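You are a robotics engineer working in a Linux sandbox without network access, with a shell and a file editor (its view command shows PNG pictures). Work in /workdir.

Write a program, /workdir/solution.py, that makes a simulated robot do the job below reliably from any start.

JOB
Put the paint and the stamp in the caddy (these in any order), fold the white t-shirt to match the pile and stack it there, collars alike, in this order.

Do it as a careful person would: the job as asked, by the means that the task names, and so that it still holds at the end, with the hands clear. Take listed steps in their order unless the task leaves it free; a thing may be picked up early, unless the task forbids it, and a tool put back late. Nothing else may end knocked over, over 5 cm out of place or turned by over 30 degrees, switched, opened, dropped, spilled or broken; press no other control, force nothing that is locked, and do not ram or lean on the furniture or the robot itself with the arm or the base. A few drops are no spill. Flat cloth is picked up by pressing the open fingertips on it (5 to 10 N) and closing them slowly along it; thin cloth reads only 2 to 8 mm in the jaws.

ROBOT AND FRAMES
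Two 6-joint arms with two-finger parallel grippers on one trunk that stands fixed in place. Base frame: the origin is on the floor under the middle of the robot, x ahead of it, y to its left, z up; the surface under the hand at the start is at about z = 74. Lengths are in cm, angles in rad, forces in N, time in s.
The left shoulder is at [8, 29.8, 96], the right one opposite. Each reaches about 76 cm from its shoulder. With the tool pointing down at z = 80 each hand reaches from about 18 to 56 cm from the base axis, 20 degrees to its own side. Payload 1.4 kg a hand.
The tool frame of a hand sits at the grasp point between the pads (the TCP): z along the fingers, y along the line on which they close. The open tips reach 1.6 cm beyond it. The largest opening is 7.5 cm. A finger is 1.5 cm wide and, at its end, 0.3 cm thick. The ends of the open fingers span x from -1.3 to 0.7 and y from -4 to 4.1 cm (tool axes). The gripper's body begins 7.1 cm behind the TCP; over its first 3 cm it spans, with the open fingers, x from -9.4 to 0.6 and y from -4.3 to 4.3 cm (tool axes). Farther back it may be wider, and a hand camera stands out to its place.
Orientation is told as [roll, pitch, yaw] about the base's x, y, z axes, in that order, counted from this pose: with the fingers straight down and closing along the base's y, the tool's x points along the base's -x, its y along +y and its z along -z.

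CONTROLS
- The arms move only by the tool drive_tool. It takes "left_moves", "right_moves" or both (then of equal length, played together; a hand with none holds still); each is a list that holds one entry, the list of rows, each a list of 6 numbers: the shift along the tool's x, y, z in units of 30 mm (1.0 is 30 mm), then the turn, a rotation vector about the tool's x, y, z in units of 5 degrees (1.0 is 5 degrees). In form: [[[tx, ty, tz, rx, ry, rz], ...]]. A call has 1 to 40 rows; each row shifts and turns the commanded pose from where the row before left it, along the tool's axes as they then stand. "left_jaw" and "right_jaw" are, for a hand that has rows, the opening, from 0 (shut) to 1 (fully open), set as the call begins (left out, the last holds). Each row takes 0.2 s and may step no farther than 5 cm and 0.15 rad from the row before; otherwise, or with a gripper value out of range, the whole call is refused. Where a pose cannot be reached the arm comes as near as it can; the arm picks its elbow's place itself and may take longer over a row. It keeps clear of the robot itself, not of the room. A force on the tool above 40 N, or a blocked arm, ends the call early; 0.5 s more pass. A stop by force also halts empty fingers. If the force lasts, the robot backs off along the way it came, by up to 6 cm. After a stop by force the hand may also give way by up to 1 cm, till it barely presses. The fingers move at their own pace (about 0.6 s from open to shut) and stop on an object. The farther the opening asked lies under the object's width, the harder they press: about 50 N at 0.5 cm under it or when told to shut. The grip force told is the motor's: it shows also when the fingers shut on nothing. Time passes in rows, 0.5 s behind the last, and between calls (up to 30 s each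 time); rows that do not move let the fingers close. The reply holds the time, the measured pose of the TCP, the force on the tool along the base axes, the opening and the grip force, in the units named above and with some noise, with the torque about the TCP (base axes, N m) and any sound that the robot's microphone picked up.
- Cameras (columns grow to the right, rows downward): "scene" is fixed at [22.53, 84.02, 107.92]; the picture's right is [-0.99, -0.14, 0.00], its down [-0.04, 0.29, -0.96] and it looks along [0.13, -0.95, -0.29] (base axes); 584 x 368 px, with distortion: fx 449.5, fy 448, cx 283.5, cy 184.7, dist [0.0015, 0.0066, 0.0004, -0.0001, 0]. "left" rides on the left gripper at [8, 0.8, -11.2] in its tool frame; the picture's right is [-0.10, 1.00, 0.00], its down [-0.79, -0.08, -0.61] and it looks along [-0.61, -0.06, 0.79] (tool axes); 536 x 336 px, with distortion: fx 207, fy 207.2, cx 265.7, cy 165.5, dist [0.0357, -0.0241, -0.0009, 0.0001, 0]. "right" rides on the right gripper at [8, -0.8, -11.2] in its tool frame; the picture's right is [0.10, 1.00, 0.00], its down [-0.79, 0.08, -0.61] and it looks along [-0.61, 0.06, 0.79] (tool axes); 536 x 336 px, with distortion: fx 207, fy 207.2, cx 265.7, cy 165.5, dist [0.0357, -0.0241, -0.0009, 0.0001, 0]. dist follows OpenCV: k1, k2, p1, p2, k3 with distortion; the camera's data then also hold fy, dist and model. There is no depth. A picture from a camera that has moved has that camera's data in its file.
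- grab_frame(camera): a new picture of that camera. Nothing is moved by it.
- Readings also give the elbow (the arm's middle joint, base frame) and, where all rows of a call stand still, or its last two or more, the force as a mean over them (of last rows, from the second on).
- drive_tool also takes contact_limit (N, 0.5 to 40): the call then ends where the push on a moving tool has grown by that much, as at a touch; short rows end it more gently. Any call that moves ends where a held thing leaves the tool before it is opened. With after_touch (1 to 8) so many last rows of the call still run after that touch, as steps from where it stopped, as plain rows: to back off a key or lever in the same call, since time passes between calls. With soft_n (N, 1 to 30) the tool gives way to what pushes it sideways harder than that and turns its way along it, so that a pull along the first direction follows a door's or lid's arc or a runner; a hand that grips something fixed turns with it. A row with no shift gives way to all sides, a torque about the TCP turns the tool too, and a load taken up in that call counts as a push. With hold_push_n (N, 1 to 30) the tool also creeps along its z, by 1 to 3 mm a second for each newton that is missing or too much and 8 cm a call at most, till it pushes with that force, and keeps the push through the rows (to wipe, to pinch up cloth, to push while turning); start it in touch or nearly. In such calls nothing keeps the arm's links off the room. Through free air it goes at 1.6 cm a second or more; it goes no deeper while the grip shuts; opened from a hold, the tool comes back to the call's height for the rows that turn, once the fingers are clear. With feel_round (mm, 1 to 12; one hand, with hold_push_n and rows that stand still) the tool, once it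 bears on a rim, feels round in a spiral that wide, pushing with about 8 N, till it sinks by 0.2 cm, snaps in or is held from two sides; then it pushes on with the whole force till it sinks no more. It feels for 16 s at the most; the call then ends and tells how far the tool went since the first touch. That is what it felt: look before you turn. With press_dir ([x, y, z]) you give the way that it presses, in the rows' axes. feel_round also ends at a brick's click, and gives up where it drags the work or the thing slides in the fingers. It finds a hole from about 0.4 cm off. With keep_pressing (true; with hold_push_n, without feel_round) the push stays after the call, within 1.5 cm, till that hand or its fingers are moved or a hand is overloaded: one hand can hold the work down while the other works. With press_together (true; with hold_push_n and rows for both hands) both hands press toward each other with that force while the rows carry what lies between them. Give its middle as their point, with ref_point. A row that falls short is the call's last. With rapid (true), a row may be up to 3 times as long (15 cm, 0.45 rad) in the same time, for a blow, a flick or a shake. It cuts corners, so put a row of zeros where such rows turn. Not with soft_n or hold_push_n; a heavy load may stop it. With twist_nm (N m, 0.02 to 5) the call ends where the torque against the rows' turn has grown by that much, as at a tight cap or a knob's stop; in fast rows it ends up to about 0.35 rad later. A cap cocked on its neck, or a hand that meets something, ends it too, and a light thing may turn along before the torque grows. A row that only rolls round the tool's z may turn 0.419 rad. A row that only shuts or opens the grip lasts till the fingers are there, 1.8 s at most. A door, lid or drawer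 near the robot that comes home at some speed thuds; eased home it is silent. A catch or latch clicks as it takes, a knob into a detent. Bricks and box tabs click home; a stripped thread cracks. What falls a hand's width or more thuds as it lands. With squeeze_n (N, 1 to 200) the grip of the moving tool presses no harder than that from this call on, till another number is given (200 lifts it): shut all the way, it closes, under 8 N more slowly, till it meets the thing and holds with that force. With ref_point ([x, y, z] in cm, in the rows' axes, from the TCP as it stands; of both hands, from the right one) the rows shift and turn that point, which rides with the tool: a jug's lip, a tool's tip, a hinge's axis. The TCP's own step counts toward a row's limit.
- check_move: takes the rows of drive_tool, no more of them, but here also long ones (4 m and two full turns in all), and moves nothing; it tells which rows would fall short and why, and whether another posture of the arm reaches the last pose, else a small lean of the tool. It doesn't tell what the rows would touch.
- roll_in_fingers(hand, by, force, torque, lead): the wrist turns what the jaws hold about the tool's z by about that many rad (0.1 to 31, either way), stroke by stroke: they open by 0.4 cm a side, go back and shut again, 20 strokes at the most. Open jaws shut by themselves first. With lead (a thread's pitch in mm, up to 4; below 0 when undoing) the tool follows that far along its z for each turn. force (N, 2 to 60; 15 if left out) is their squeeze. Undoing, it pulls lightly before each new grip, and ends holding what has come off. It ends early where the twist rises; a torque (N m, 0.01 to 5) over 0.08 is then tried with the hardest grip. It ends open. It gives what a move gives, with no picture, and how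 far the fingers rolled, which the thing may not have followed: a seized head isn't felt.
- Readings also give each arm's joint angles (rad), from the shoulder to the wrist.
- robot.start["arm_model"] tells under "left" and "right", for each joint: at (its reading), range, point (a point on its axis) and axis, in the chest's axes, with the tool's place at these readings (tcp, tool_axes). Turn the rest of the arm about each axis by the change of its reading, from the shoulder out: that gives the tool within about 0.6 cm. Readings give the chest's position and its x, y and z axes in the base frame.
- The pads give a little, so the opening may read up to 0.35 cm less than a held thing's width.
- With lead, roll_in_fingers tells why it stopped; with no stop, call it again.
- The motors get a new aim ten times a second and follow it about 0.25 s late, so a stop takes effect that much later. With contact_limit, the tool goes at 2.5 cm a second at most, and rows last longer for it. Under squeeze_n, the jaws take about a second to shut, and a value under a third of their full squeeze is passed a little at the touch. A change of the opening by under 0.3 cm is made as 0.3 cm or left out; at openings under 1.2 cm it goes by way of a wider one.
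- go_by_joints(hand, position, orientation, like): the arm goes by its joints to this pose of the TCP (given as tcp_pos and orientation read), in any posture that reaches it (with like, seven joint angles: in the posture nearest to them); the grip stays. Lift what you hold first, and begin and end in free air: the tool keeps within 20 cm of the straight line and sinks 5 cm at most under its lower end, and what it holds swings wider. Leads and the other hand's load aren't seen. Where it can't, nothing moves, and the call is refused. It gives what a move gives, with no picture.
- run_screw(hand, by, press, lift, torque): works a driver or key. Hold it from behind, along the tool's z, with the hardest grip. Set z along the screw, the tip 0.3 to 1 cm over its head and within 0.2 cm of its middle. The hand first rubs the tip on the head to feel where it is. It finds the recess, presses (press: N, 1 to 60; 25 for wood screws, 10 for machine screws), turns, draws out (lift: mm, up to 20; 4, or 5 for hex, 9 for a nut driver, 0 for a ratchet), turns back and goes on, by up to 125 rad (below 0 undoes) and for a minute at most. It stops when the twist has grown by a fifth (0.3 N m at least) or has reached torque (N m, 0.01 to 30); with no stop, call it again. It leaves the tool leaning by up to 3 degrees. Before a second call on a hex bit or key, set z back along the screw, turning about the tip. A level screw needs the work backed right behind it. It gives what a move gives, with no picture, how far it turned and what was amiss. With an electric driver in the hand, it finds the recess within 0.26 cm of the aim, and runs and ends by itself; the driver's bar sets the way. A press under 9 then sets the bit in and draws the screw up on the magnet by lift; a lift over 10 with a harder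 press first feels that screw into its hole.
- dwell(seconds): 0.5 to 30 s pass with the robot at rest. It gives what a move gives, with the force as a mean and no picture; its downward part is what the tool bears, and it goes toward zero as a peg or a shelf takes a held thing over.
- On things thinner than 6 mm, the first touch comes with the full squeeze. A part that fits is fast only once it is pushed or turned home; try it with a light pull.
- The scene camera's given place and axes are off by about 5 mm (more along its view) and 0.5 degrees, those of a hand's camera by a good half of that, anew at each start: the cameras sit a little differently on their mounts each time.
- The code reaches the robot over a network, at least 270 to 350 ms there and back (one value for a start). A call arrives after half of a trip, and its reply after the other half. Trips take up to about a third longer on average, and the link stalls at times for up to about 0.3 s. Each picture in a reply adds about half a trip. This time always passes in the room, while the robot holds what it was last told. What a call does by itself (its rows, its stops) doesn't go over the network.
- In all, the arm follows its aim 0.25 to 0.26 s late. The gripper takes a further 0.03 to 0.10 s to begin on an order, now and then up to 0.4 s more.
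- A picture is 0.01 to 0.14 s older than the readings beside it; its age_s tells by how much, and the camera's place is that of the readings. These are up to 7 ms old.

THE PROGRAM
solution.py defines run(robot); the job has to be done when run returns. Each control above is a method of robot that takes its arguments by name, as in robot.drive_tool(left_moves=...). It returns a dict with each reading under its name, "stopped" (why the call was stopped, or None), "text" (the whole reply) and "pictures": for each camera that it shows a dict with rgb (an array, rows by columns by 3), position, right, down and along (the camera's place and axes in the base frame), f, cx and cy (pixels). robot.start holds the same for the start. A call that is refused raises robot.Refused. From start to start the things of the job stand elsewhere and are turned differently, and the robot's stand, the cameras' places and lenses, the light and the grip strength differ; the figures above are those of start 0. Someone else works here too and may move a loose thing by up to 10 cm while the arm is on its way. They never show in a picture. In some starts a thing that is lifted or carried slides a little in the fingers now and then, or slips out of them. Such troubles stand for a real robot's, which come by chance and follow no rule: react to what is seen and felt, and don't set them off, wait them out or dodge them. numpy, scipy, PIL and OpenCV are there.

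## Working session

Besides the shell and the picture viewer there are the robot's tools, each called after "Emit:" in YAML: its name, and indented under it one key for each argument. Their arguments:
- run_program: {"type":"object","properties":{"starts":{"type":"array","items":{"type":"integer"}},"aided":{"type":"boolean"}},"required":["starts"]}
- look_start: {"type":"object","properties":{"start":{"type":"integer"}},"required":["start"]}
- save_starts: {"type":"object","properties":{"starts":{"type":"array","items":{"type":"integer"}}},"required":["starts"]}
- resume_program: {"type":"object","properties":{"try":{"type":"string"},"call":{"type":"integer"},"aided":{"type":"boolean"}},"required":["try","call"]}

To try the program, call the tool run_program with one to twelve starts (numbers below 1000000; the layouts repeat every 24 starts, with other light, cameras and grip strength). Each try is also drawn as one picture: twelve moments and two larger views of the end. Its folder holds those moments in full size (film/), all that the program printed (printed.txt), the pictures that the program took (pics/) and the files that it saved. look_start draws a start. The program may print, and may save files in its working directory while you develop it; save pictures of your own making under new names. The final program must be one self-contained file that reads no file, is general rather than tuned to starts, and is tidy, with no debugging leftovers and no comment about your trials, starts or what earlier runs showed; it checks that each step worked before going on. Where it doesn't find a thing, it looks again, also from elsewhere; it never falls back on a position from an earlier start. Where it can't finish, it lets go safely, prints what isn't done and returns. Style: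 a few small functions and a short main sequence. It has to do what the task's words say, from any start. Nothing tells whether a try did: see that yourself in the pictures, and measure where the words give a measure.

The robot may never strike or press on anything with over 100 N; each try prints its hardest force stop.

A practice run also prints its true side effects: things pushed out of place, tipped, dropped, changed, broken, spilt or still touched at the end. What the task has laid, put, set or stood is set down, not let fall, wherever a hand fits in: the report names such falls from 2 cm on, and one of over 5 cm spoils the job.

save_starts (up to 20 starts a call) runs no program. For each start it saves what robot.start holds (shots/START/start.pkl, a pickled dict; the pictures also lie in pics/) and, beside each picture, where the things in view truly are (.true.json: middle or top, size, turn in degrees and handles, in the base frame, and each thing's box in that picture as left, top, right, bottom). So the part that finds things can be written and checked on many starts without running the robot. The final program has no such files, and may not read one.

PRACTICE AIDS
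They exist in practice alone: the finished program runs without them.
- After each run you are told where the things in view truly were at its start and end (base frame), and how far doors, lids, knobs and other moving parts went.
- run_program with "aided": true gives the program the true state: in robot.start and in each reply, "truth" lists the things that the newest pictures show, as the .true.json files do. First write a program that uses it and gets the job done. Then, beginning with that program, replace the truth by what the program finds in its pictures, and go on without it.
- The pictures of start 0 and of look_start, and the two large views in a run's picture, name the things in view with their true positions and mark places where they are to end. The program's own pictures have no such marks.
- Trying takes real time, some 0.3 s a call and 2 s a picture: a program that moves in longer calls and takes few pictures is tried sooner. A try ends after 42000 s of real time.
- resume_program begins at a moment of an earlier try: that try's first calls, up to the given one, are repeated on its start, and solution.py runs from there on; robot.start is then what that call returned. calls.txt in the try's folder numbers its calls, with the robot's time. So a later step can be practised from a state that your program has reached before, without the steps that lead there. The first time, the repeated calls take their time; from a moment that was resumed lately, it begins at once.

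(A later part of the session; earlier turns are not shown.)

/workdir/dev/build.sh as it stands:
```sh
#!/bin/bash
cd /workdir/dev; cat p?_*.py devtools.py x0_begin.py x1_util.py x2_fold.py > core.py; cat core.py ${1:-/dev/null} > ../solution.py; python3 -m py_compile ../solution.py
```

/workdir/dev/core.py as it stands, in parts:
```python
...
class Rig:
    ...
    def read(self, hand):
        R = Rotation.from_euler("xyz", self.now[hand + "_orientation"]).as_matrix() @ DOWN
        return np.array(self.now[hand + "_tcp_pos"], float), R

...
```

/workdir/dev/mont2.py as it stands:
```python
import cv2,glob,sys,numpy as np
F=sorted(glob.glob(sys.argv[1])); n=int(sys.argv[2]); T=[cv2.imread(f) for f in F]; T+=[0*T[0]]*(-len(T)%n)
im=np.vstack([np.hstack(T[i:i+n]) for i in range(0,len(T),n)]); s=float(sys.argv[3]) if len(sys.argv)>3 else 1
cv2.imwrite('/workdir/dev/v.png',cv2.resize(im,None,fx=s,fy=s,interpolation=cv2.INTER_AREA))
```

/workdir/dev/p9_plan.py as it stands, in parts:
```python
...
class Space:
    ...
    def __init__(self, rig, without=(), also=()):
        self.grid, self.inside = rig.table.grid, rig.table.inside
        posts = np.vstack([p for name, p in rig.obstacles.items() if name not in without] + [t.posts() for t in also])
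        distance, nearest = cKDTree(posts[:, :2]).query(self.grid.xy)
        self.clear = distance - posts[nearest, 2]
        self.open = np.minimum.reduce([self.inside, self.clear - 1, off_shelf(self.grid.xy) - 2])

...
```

View /workdir/dev/v.png

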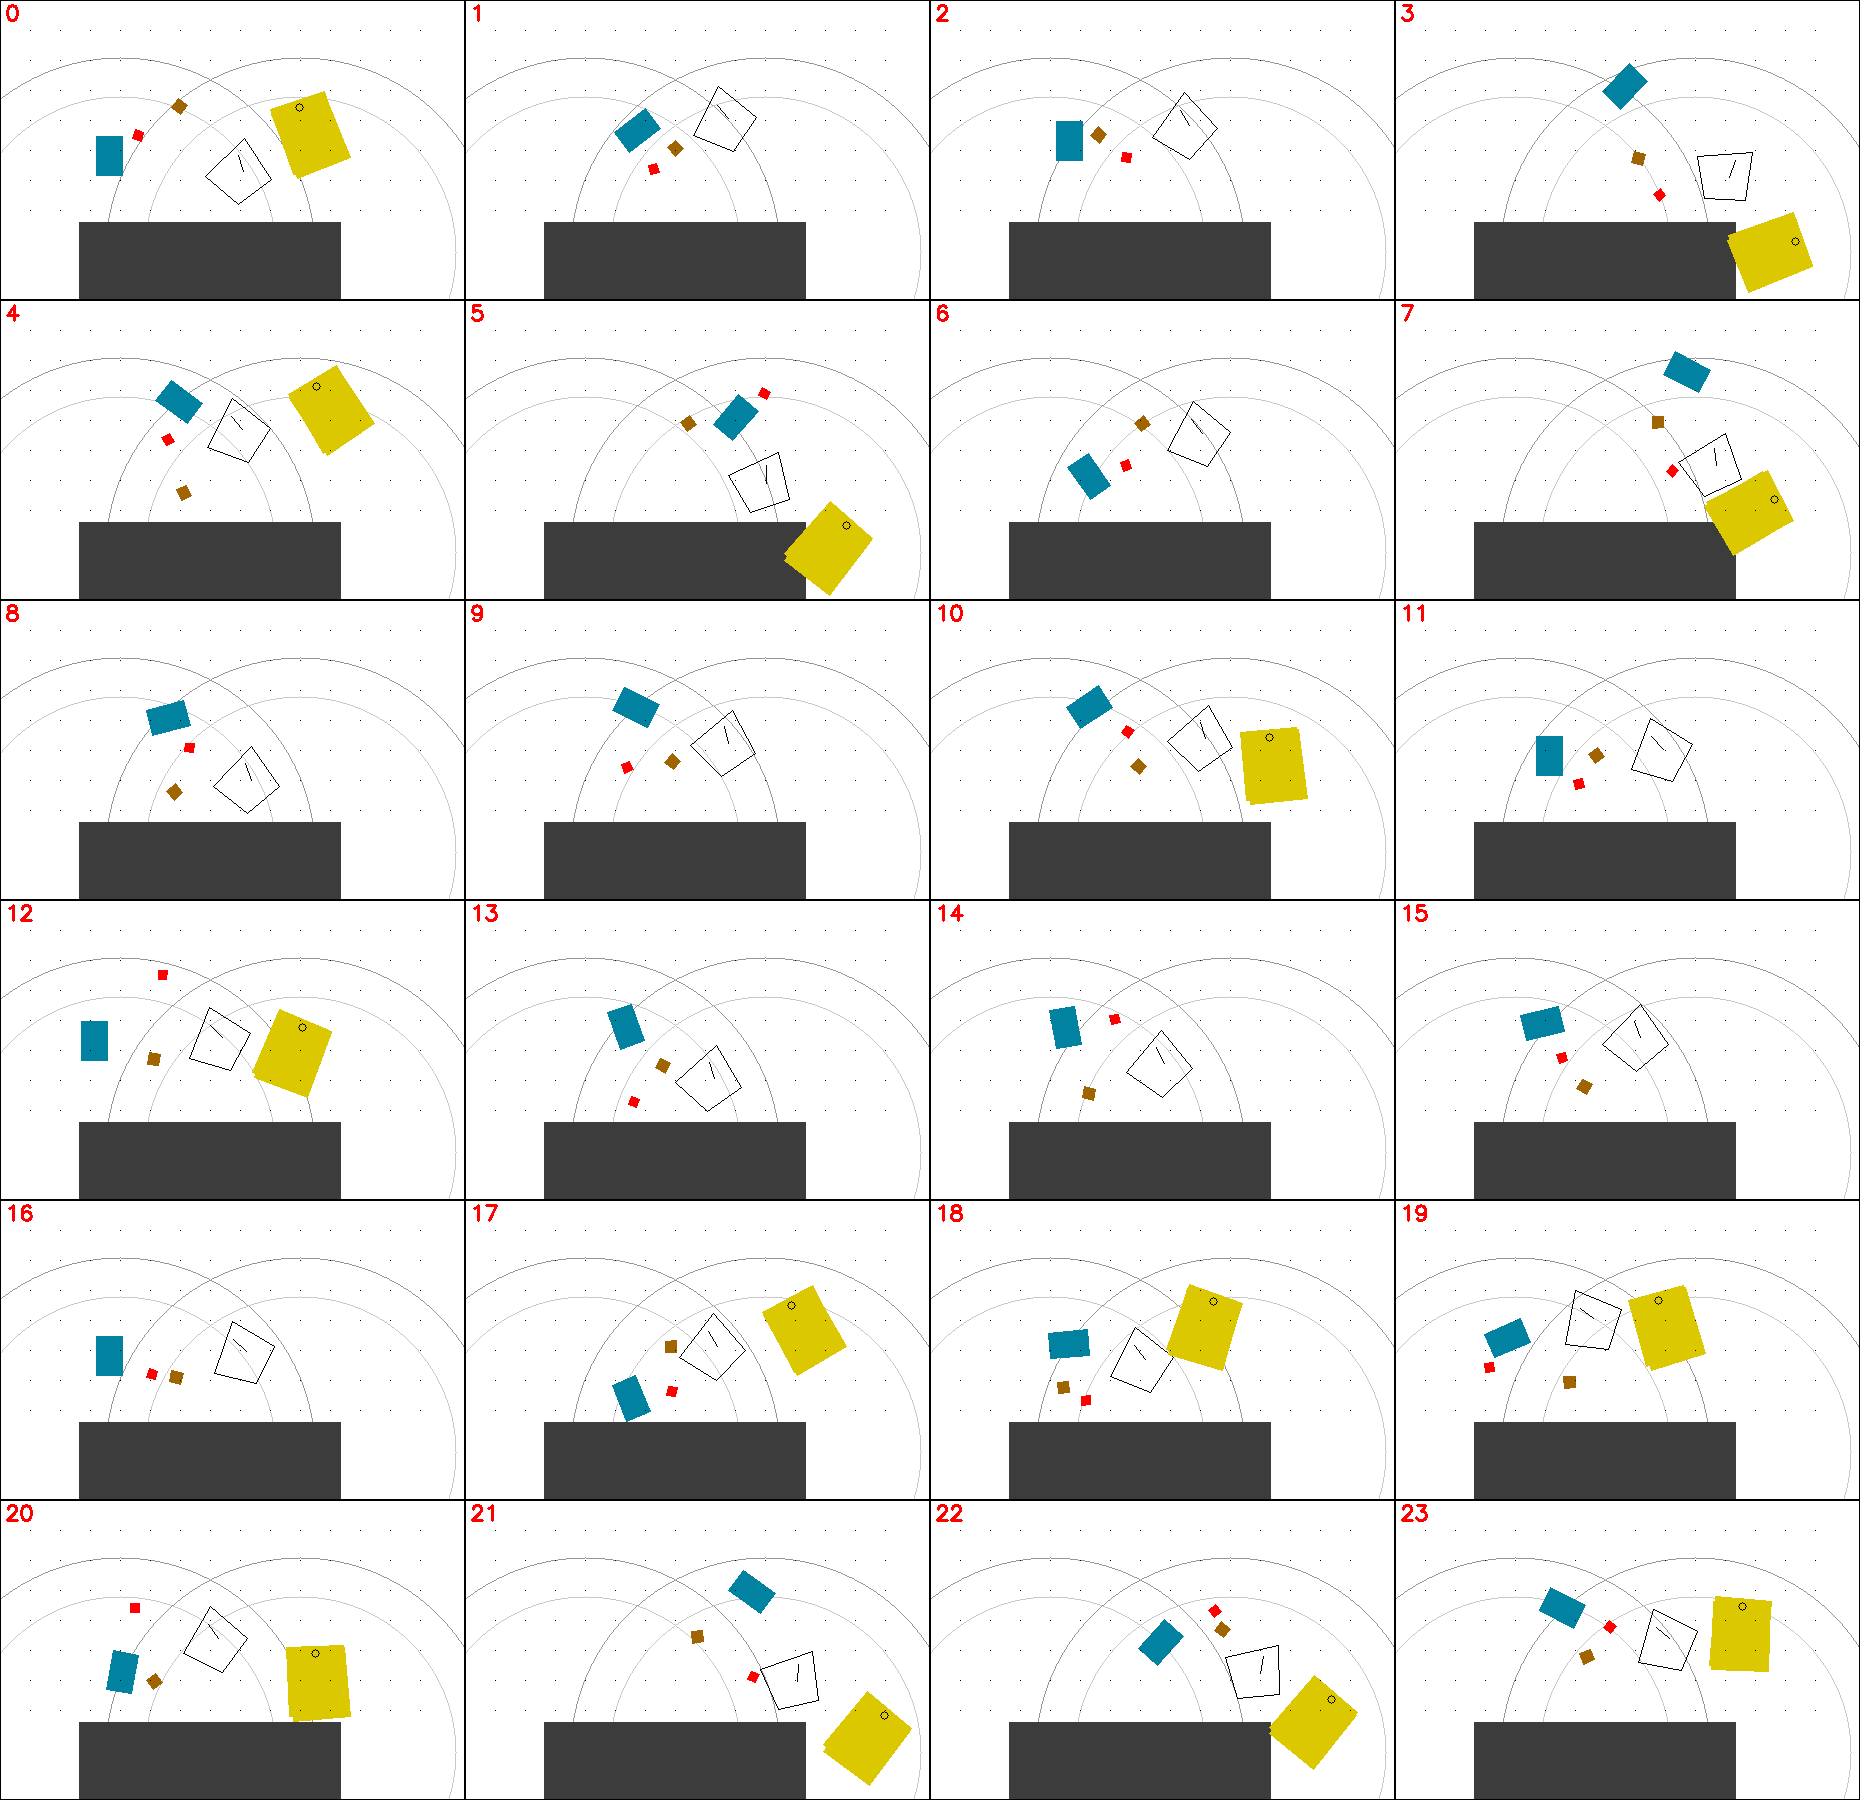

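```bash
cd /workdir/dev; python3 - <<'E'
s=open('p9_plan.py').read()
s=s.replace('''        posts = np.vstack([p for name, p in rig.obstacles.items() if name not in without] + [t.posts() for t in also])
''','''        posts = [p for name, p in rig.obstacles.items() if name not in without] + [thing.posts() for thing in also]
        posts = np.vstack([np.zeros(4)] + posts)
''')
open('p9_plan.py','w').write(s)
E
./build.sh; rm -f /tmp/pl_*; export OMP_NUM_THREADS=1; python3 t19.py 0 1 12 17 18 19 4 > /tmp/a.txt 2>&1 & python3 t19.py 21 22 3 5 7 16 23 > /tmp/b.txt 2>&1; wait; cat /tmp/a.txt /tmp/b.txt; python3 mont2.py '/tmp/pl_*' 6 0.6
```

```text
0 s1: diag 0.8 (3@0) sleeves 0.9 (2@0) stack side -1 collar 1 move 22 [ 2.7  3.9  2.2  0.4 14. ] all [ 9.3 11.3  4.8  7.6] pinch 0.12 [[0.1, 0.1, 0.1, 0.11, 0.11], [6.0, 4.8, 5.1, 5.5, 5.4]]
0 s-1: diag 0.4 (4@13) sleeves 0.4 (5@0) stack side 1 collar 1 move 26 [3.  2.9 2.1 0.  0. ] all [ 5.1 16.4  5.1 17.1] pinch 0.15 [[0.12, 0.11, 0.11, 0.1, 0.12], [6.1, 5.7, 5.3, 5.2, 5.8]]
4.372424602508545
1 s1: diag 1.3 (4@10) sleeves 1.5 (2@1) stack side -1 collar 1 move 50 [ 5.5  3.3  3.2 -2.3 14. ] all [14.3 14.4  8.7 19. ] pinch 0.07 [[0.12, 0.13, 0.1, 0.1, 0.11], [5.3, 6.1, 4.9, 3.1, 3.4]]
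1 s-1: diag 0.5 (5@12) sleeves 1.1 (1@0) stack side 1 collar 1 move 52 [6.  2.7 3.  0.8 0. ] all [ 8.9 16.9 10.3 27.2] pinch 0.18 [[0.15, 0.11, 0.13, 0.12, 0.13], [5.6, 3.5, 4.4, 3.7, 4.3]]
4.499995708465576
12 s1: diag 0.8 (3@0) sleeves 1.0 (2@0) stack side -1 collar -1 move 14 [2.3 2.3 0.8 3.3 6. ] all [6.8 6.7 4.5 3.1] pinch 0.14 [[0.12, 0.1, 0.11, 0.1, -0.08], [6.3, 4.6, 4.7, 5.1, 4.8]]
12 s-1: diag 0.9 (3@13) sleeves 0.6 (2@0) stack side 1 collar 1 move 14 [ 3.5  0.5  2.5 -0.4  0. ] all [6.  7.6 6.6 7.6] pinch 0.12 [[0.1, 0.03, 0.05, 0.09, 0.13], [5.6, 3.0, 3.4, 4.4, 6.0]]
4.514477252960205
17 s1: diag 0.6 (4@0) sleeves 0.6 (3@0) stack side -1 collar 1 move 30 [ 3.6  2.8  2.3  0.4 14. ] all [ 9.  15.6  5.9 11.7] pinch 0.11 [[0.1, 0.13, 0.15, 0.11, 0.12], [7.2, 5.3, 7.5, 6.1, 6.4]]
17 s-1: diag 0.3 (7@12) sleeves 0.3 (5@0) stack side 1 collar 1 move 34 [3.9 2.2 1.8 0.  0. ] all [ 5.7 25.5  5.9 20.5] pinch 0.13 [[0.14, 0.1, 0.13, 0.13, 0.13], [7.9, 5.4, 6.9, 7.0, 7.0]]
4.237773418426514
18 s1: diag 1.2 (3@13) sleeves 1.4 (1@1) stack side -1 collar 1 move 10 [ 2.5  1.2  1.2  1.7 14. ] all [5.5 7.7 3.7 3.7] pinch 0.1 [[0.11, 0.1, 0.12, 0.02, -0.03], [3.9, 4.9, 4.5, 0.2, -1.1]]
18 s-1: diag 0.8 (3@13) sleeves 0.7 (4@0) stack side 1 collar 1 move 12 [ 2.4  1.   2.5 -0.4  0. ] all [ 4.9 11.   5.5 12. ] pinch 0.11 [[0.13, 0.06, 0.1, 0.12, 0.1], [4.5, 2.4, 4.1, 3.8, 4.0]]
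4.543470621109009
19 s1: diag 1.4 (3@1) sleeves 1.9 (0@1) stack side -1 collar 1 move 10 [ 1.5  3.4  2.3  0.2 14. ] all [ 8.7 16.9  3.8 15.1] pinch 0.1 [[0.11, 0.14, 0.1, 0.12, 0.0], [7.3, 7.3, 5.7, 6.3, 7.6]]
19 s-1: diag 1.0 (3@13) sleeves 1.0 (2@0) stack side 1 collar 1 move 14 [1.9 2.7 2.4 0.3 0. ] all [ 4.2 23.8  4.5 22.6] pinch 0.1 [[0.12, 0.12, 0.12, 0.13, 0.11], [6.5, 6.3, 5.8, 6.6, 5.2]]
4.307930946350098
4 s1: diag 0.7 (3@0) sleeves 0.8 (3@0) stack side -1 collar 1 move 30 [ 3.4  3.8  2.5  0.4 14. ] all [ 8.9 18.9  5.9 15.3] pinch 0.1 [[0.14, 0.12, 0.14, 0.13, 0.12], [7.9, 5.7, 7.6, 6.1, 6.5]]
4 s-1: diag 0.3 (7@12) sleeves 0.3 (5@0) stack side 1 collar 1 move 32 [3.7 2.5 1.8 0.  0. ] all [ 5.6 33.2  6.1 24.6] pinch 0.21 [[0.13, 0.1, 0.13, 0.12, 0.15], [9.2, 5.8, 6.3, 7.3, 7.2]]
4.356051206588745
21 s1: diag 2.9 (1@1) sleeves 3.7 (-1@1) stack side -1 collar -1 move 51 [ 6.1  2.3  9.8 -2.1  3. ] all [26.1 17.8 33.1 15.9] pinch 0.11 [[0.12, 0.11, 0.1, 0.09, -0.1], [6.2, 5.4, 4.9, 5.1, 3.4]]
21 s-1: diag 8.4 (-2@0) sleeves 2.6 (0@0) stack side -1 collar -1 move 51 [ 6.1  2.3  8.  -1.5 14. ] all [36.5 17.5 27.3 14.1] pinch 0.11 [[0.12, 0.1, 0.1, 0.1, 0.1], [6.2, 5.4, 5.4, 5.5, 5.0]]
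4.808941841125488
22 s1: diag 1.7 (2@0) sleeves 2.4 (-0@1) stack side -1 collar -1 move 42 [ 5.1  2.4  5.1 -0.3  3. ] all [24.2 12.9 31.3 10.2] pinch 0.13 [[0.11, 0.12, 0.11, 0.08, -0.14], [5.9, 5.6, 5.1, 5.6, 3.8]]
22 s-1: diag 4.4 (-1@12) sleeves 1.7 (0@0) stack side -1 collar -1 move 42 [ 5.1  2.4  4.9 -0.6 14. ] all [35.5 15.1 27.5 10. ] pinch 0.1 [[0.11, 0.12, 0.12, 0.11, 0.1], [5.3, 5.5, 5.4, 4.9, 4.6]]
4.4779953956604
3 s1: diag 1.7 (2@0) sleeves 2.4 (0@1) stack side -1 collar -1 move 39 [4.3 4.3 2.3 0.7 0. ] all [974.8   8.6 980.1   6.7] pinch 0.1 [[0.13, 0.1, 0.17, 0.21, 0.0], [3.9, 5.4, 9.3, 6.9, 4.3]]
3 s-1: diag 4.6 (-1@12) sleeves 1.5 (2@0) stack side -1 collar -1 move 39 [4.3 4.3 3.5 1.1 6. ] all [985.9  10.9 979.7   7.8] pinch 0.1 [[0.1, 0.1, 0.28, 0.26, 0.13], [5.2, 12.1, 11.9, 8.2, 7.1]]
4.649260759353638
5 s1: diag 1.7 (2@0) sleeves 2.4 (0@1) stack side -1 collar -1 move 41 [ 5.   2.3  3.8 -0.3  6. ] all [39.2 11.4 46.6  8.8] pinch 0.13 [[0.1, 0.11, 0.1, 0.03, -0.16], [4.6, 4.3, 4.6, 5.2, 3.4]]
5 s-1: diag 4.6 (-1@12) sleeves 1.5 (2@0) stack side -1 collar -1 move 41 [5.  2.3 3.9 0.1 9. ] all [52.3 14.6 43.8  8.9] pinch 0.14 [[0.11, 0.11, 0.12, 0.13, 0.1], [5.0, 5.8, 5.6, 5.7, 4.7]]
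4.349626064300537
7 s1: diag 2.8 (1@11) sleeves 3.6 (-1@1) stack side -1 collar -1 move 24 [ 3.   3.3  5.1 -1.9  0. ] all [430.3  10.6 441.3   8.1] pinch 0.15 [[0.12, 0.12, 0.16, 0.06, -0.2], [6.3, 7.0, 8.0, 5.9, 5.3]]
7 s-1: diag 7.8 (-3@3) sleeves 3.7 (-1@0) stack side -1 collar -1 move 24 [ 3.   3.3  5.2 -1.7  1. ] all [441.6  11.3 438.7   8.2] pinch 0.1 [[0.11, 0.11, 0.22, 0.13, 0.1], [6.0, 10.6, 9.9, 6.4, 5.4]]
4.6245574951171875
16 s1: diag 0.6 (4@0) sleeves 0.6 (3@0) stack side -1 collar 1 move 32 [ 3.8  3.   1.8  0.4 14. ] all [ 9.3 18.5  5.6 16. ] pinch 0.13 [[0.14, 0.14, 0.1, 0.12, 0.1], [6.5, 6.8, 5.4, 6.1, 5.3]]
16 s-1: diag 0.3 (7@12) sleeves 0.2 (5@0) stack side -1 collar 1 move 32 [ 3.8  3.   2.2 -0.4  0. ] all [ 6.2 22.4  6.  23.3] pinch 0.11 [[0.14, 0.11, 0.11, 0.12, 0.11], [6.9, 5.4, 5.0, 5.0, 4.9]]
4.347774267196655
23 s1: diag 0.7 (4@0) sleeves 0.8 (2@1) stack side -1 collar 1 move 30 [ 4.   1.8  1.3  1.7 14. ] all [ 9.5 13.9  5.4 10.3] pinch 0.11 [[0.11, 0.14, 0.15, 0.08, 0.06], [4.2, 6.1, 4.8, 2.7, 1.3]]
23 s-1: diag 0.3 (7@12) sleeves 0.5 (5@0) stack side -1 collar 1 move 30 [ 4.   1.8  3.1 -0.9  0. ] all [ 7.6 18.8  7.2 16.7] pinch 0.17 [[0.12, 0.11, 0.1, 0.1, 0.1], [5.6, 3.4, 3.1, 3.2, 3.3]]
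4.409078598022461
```

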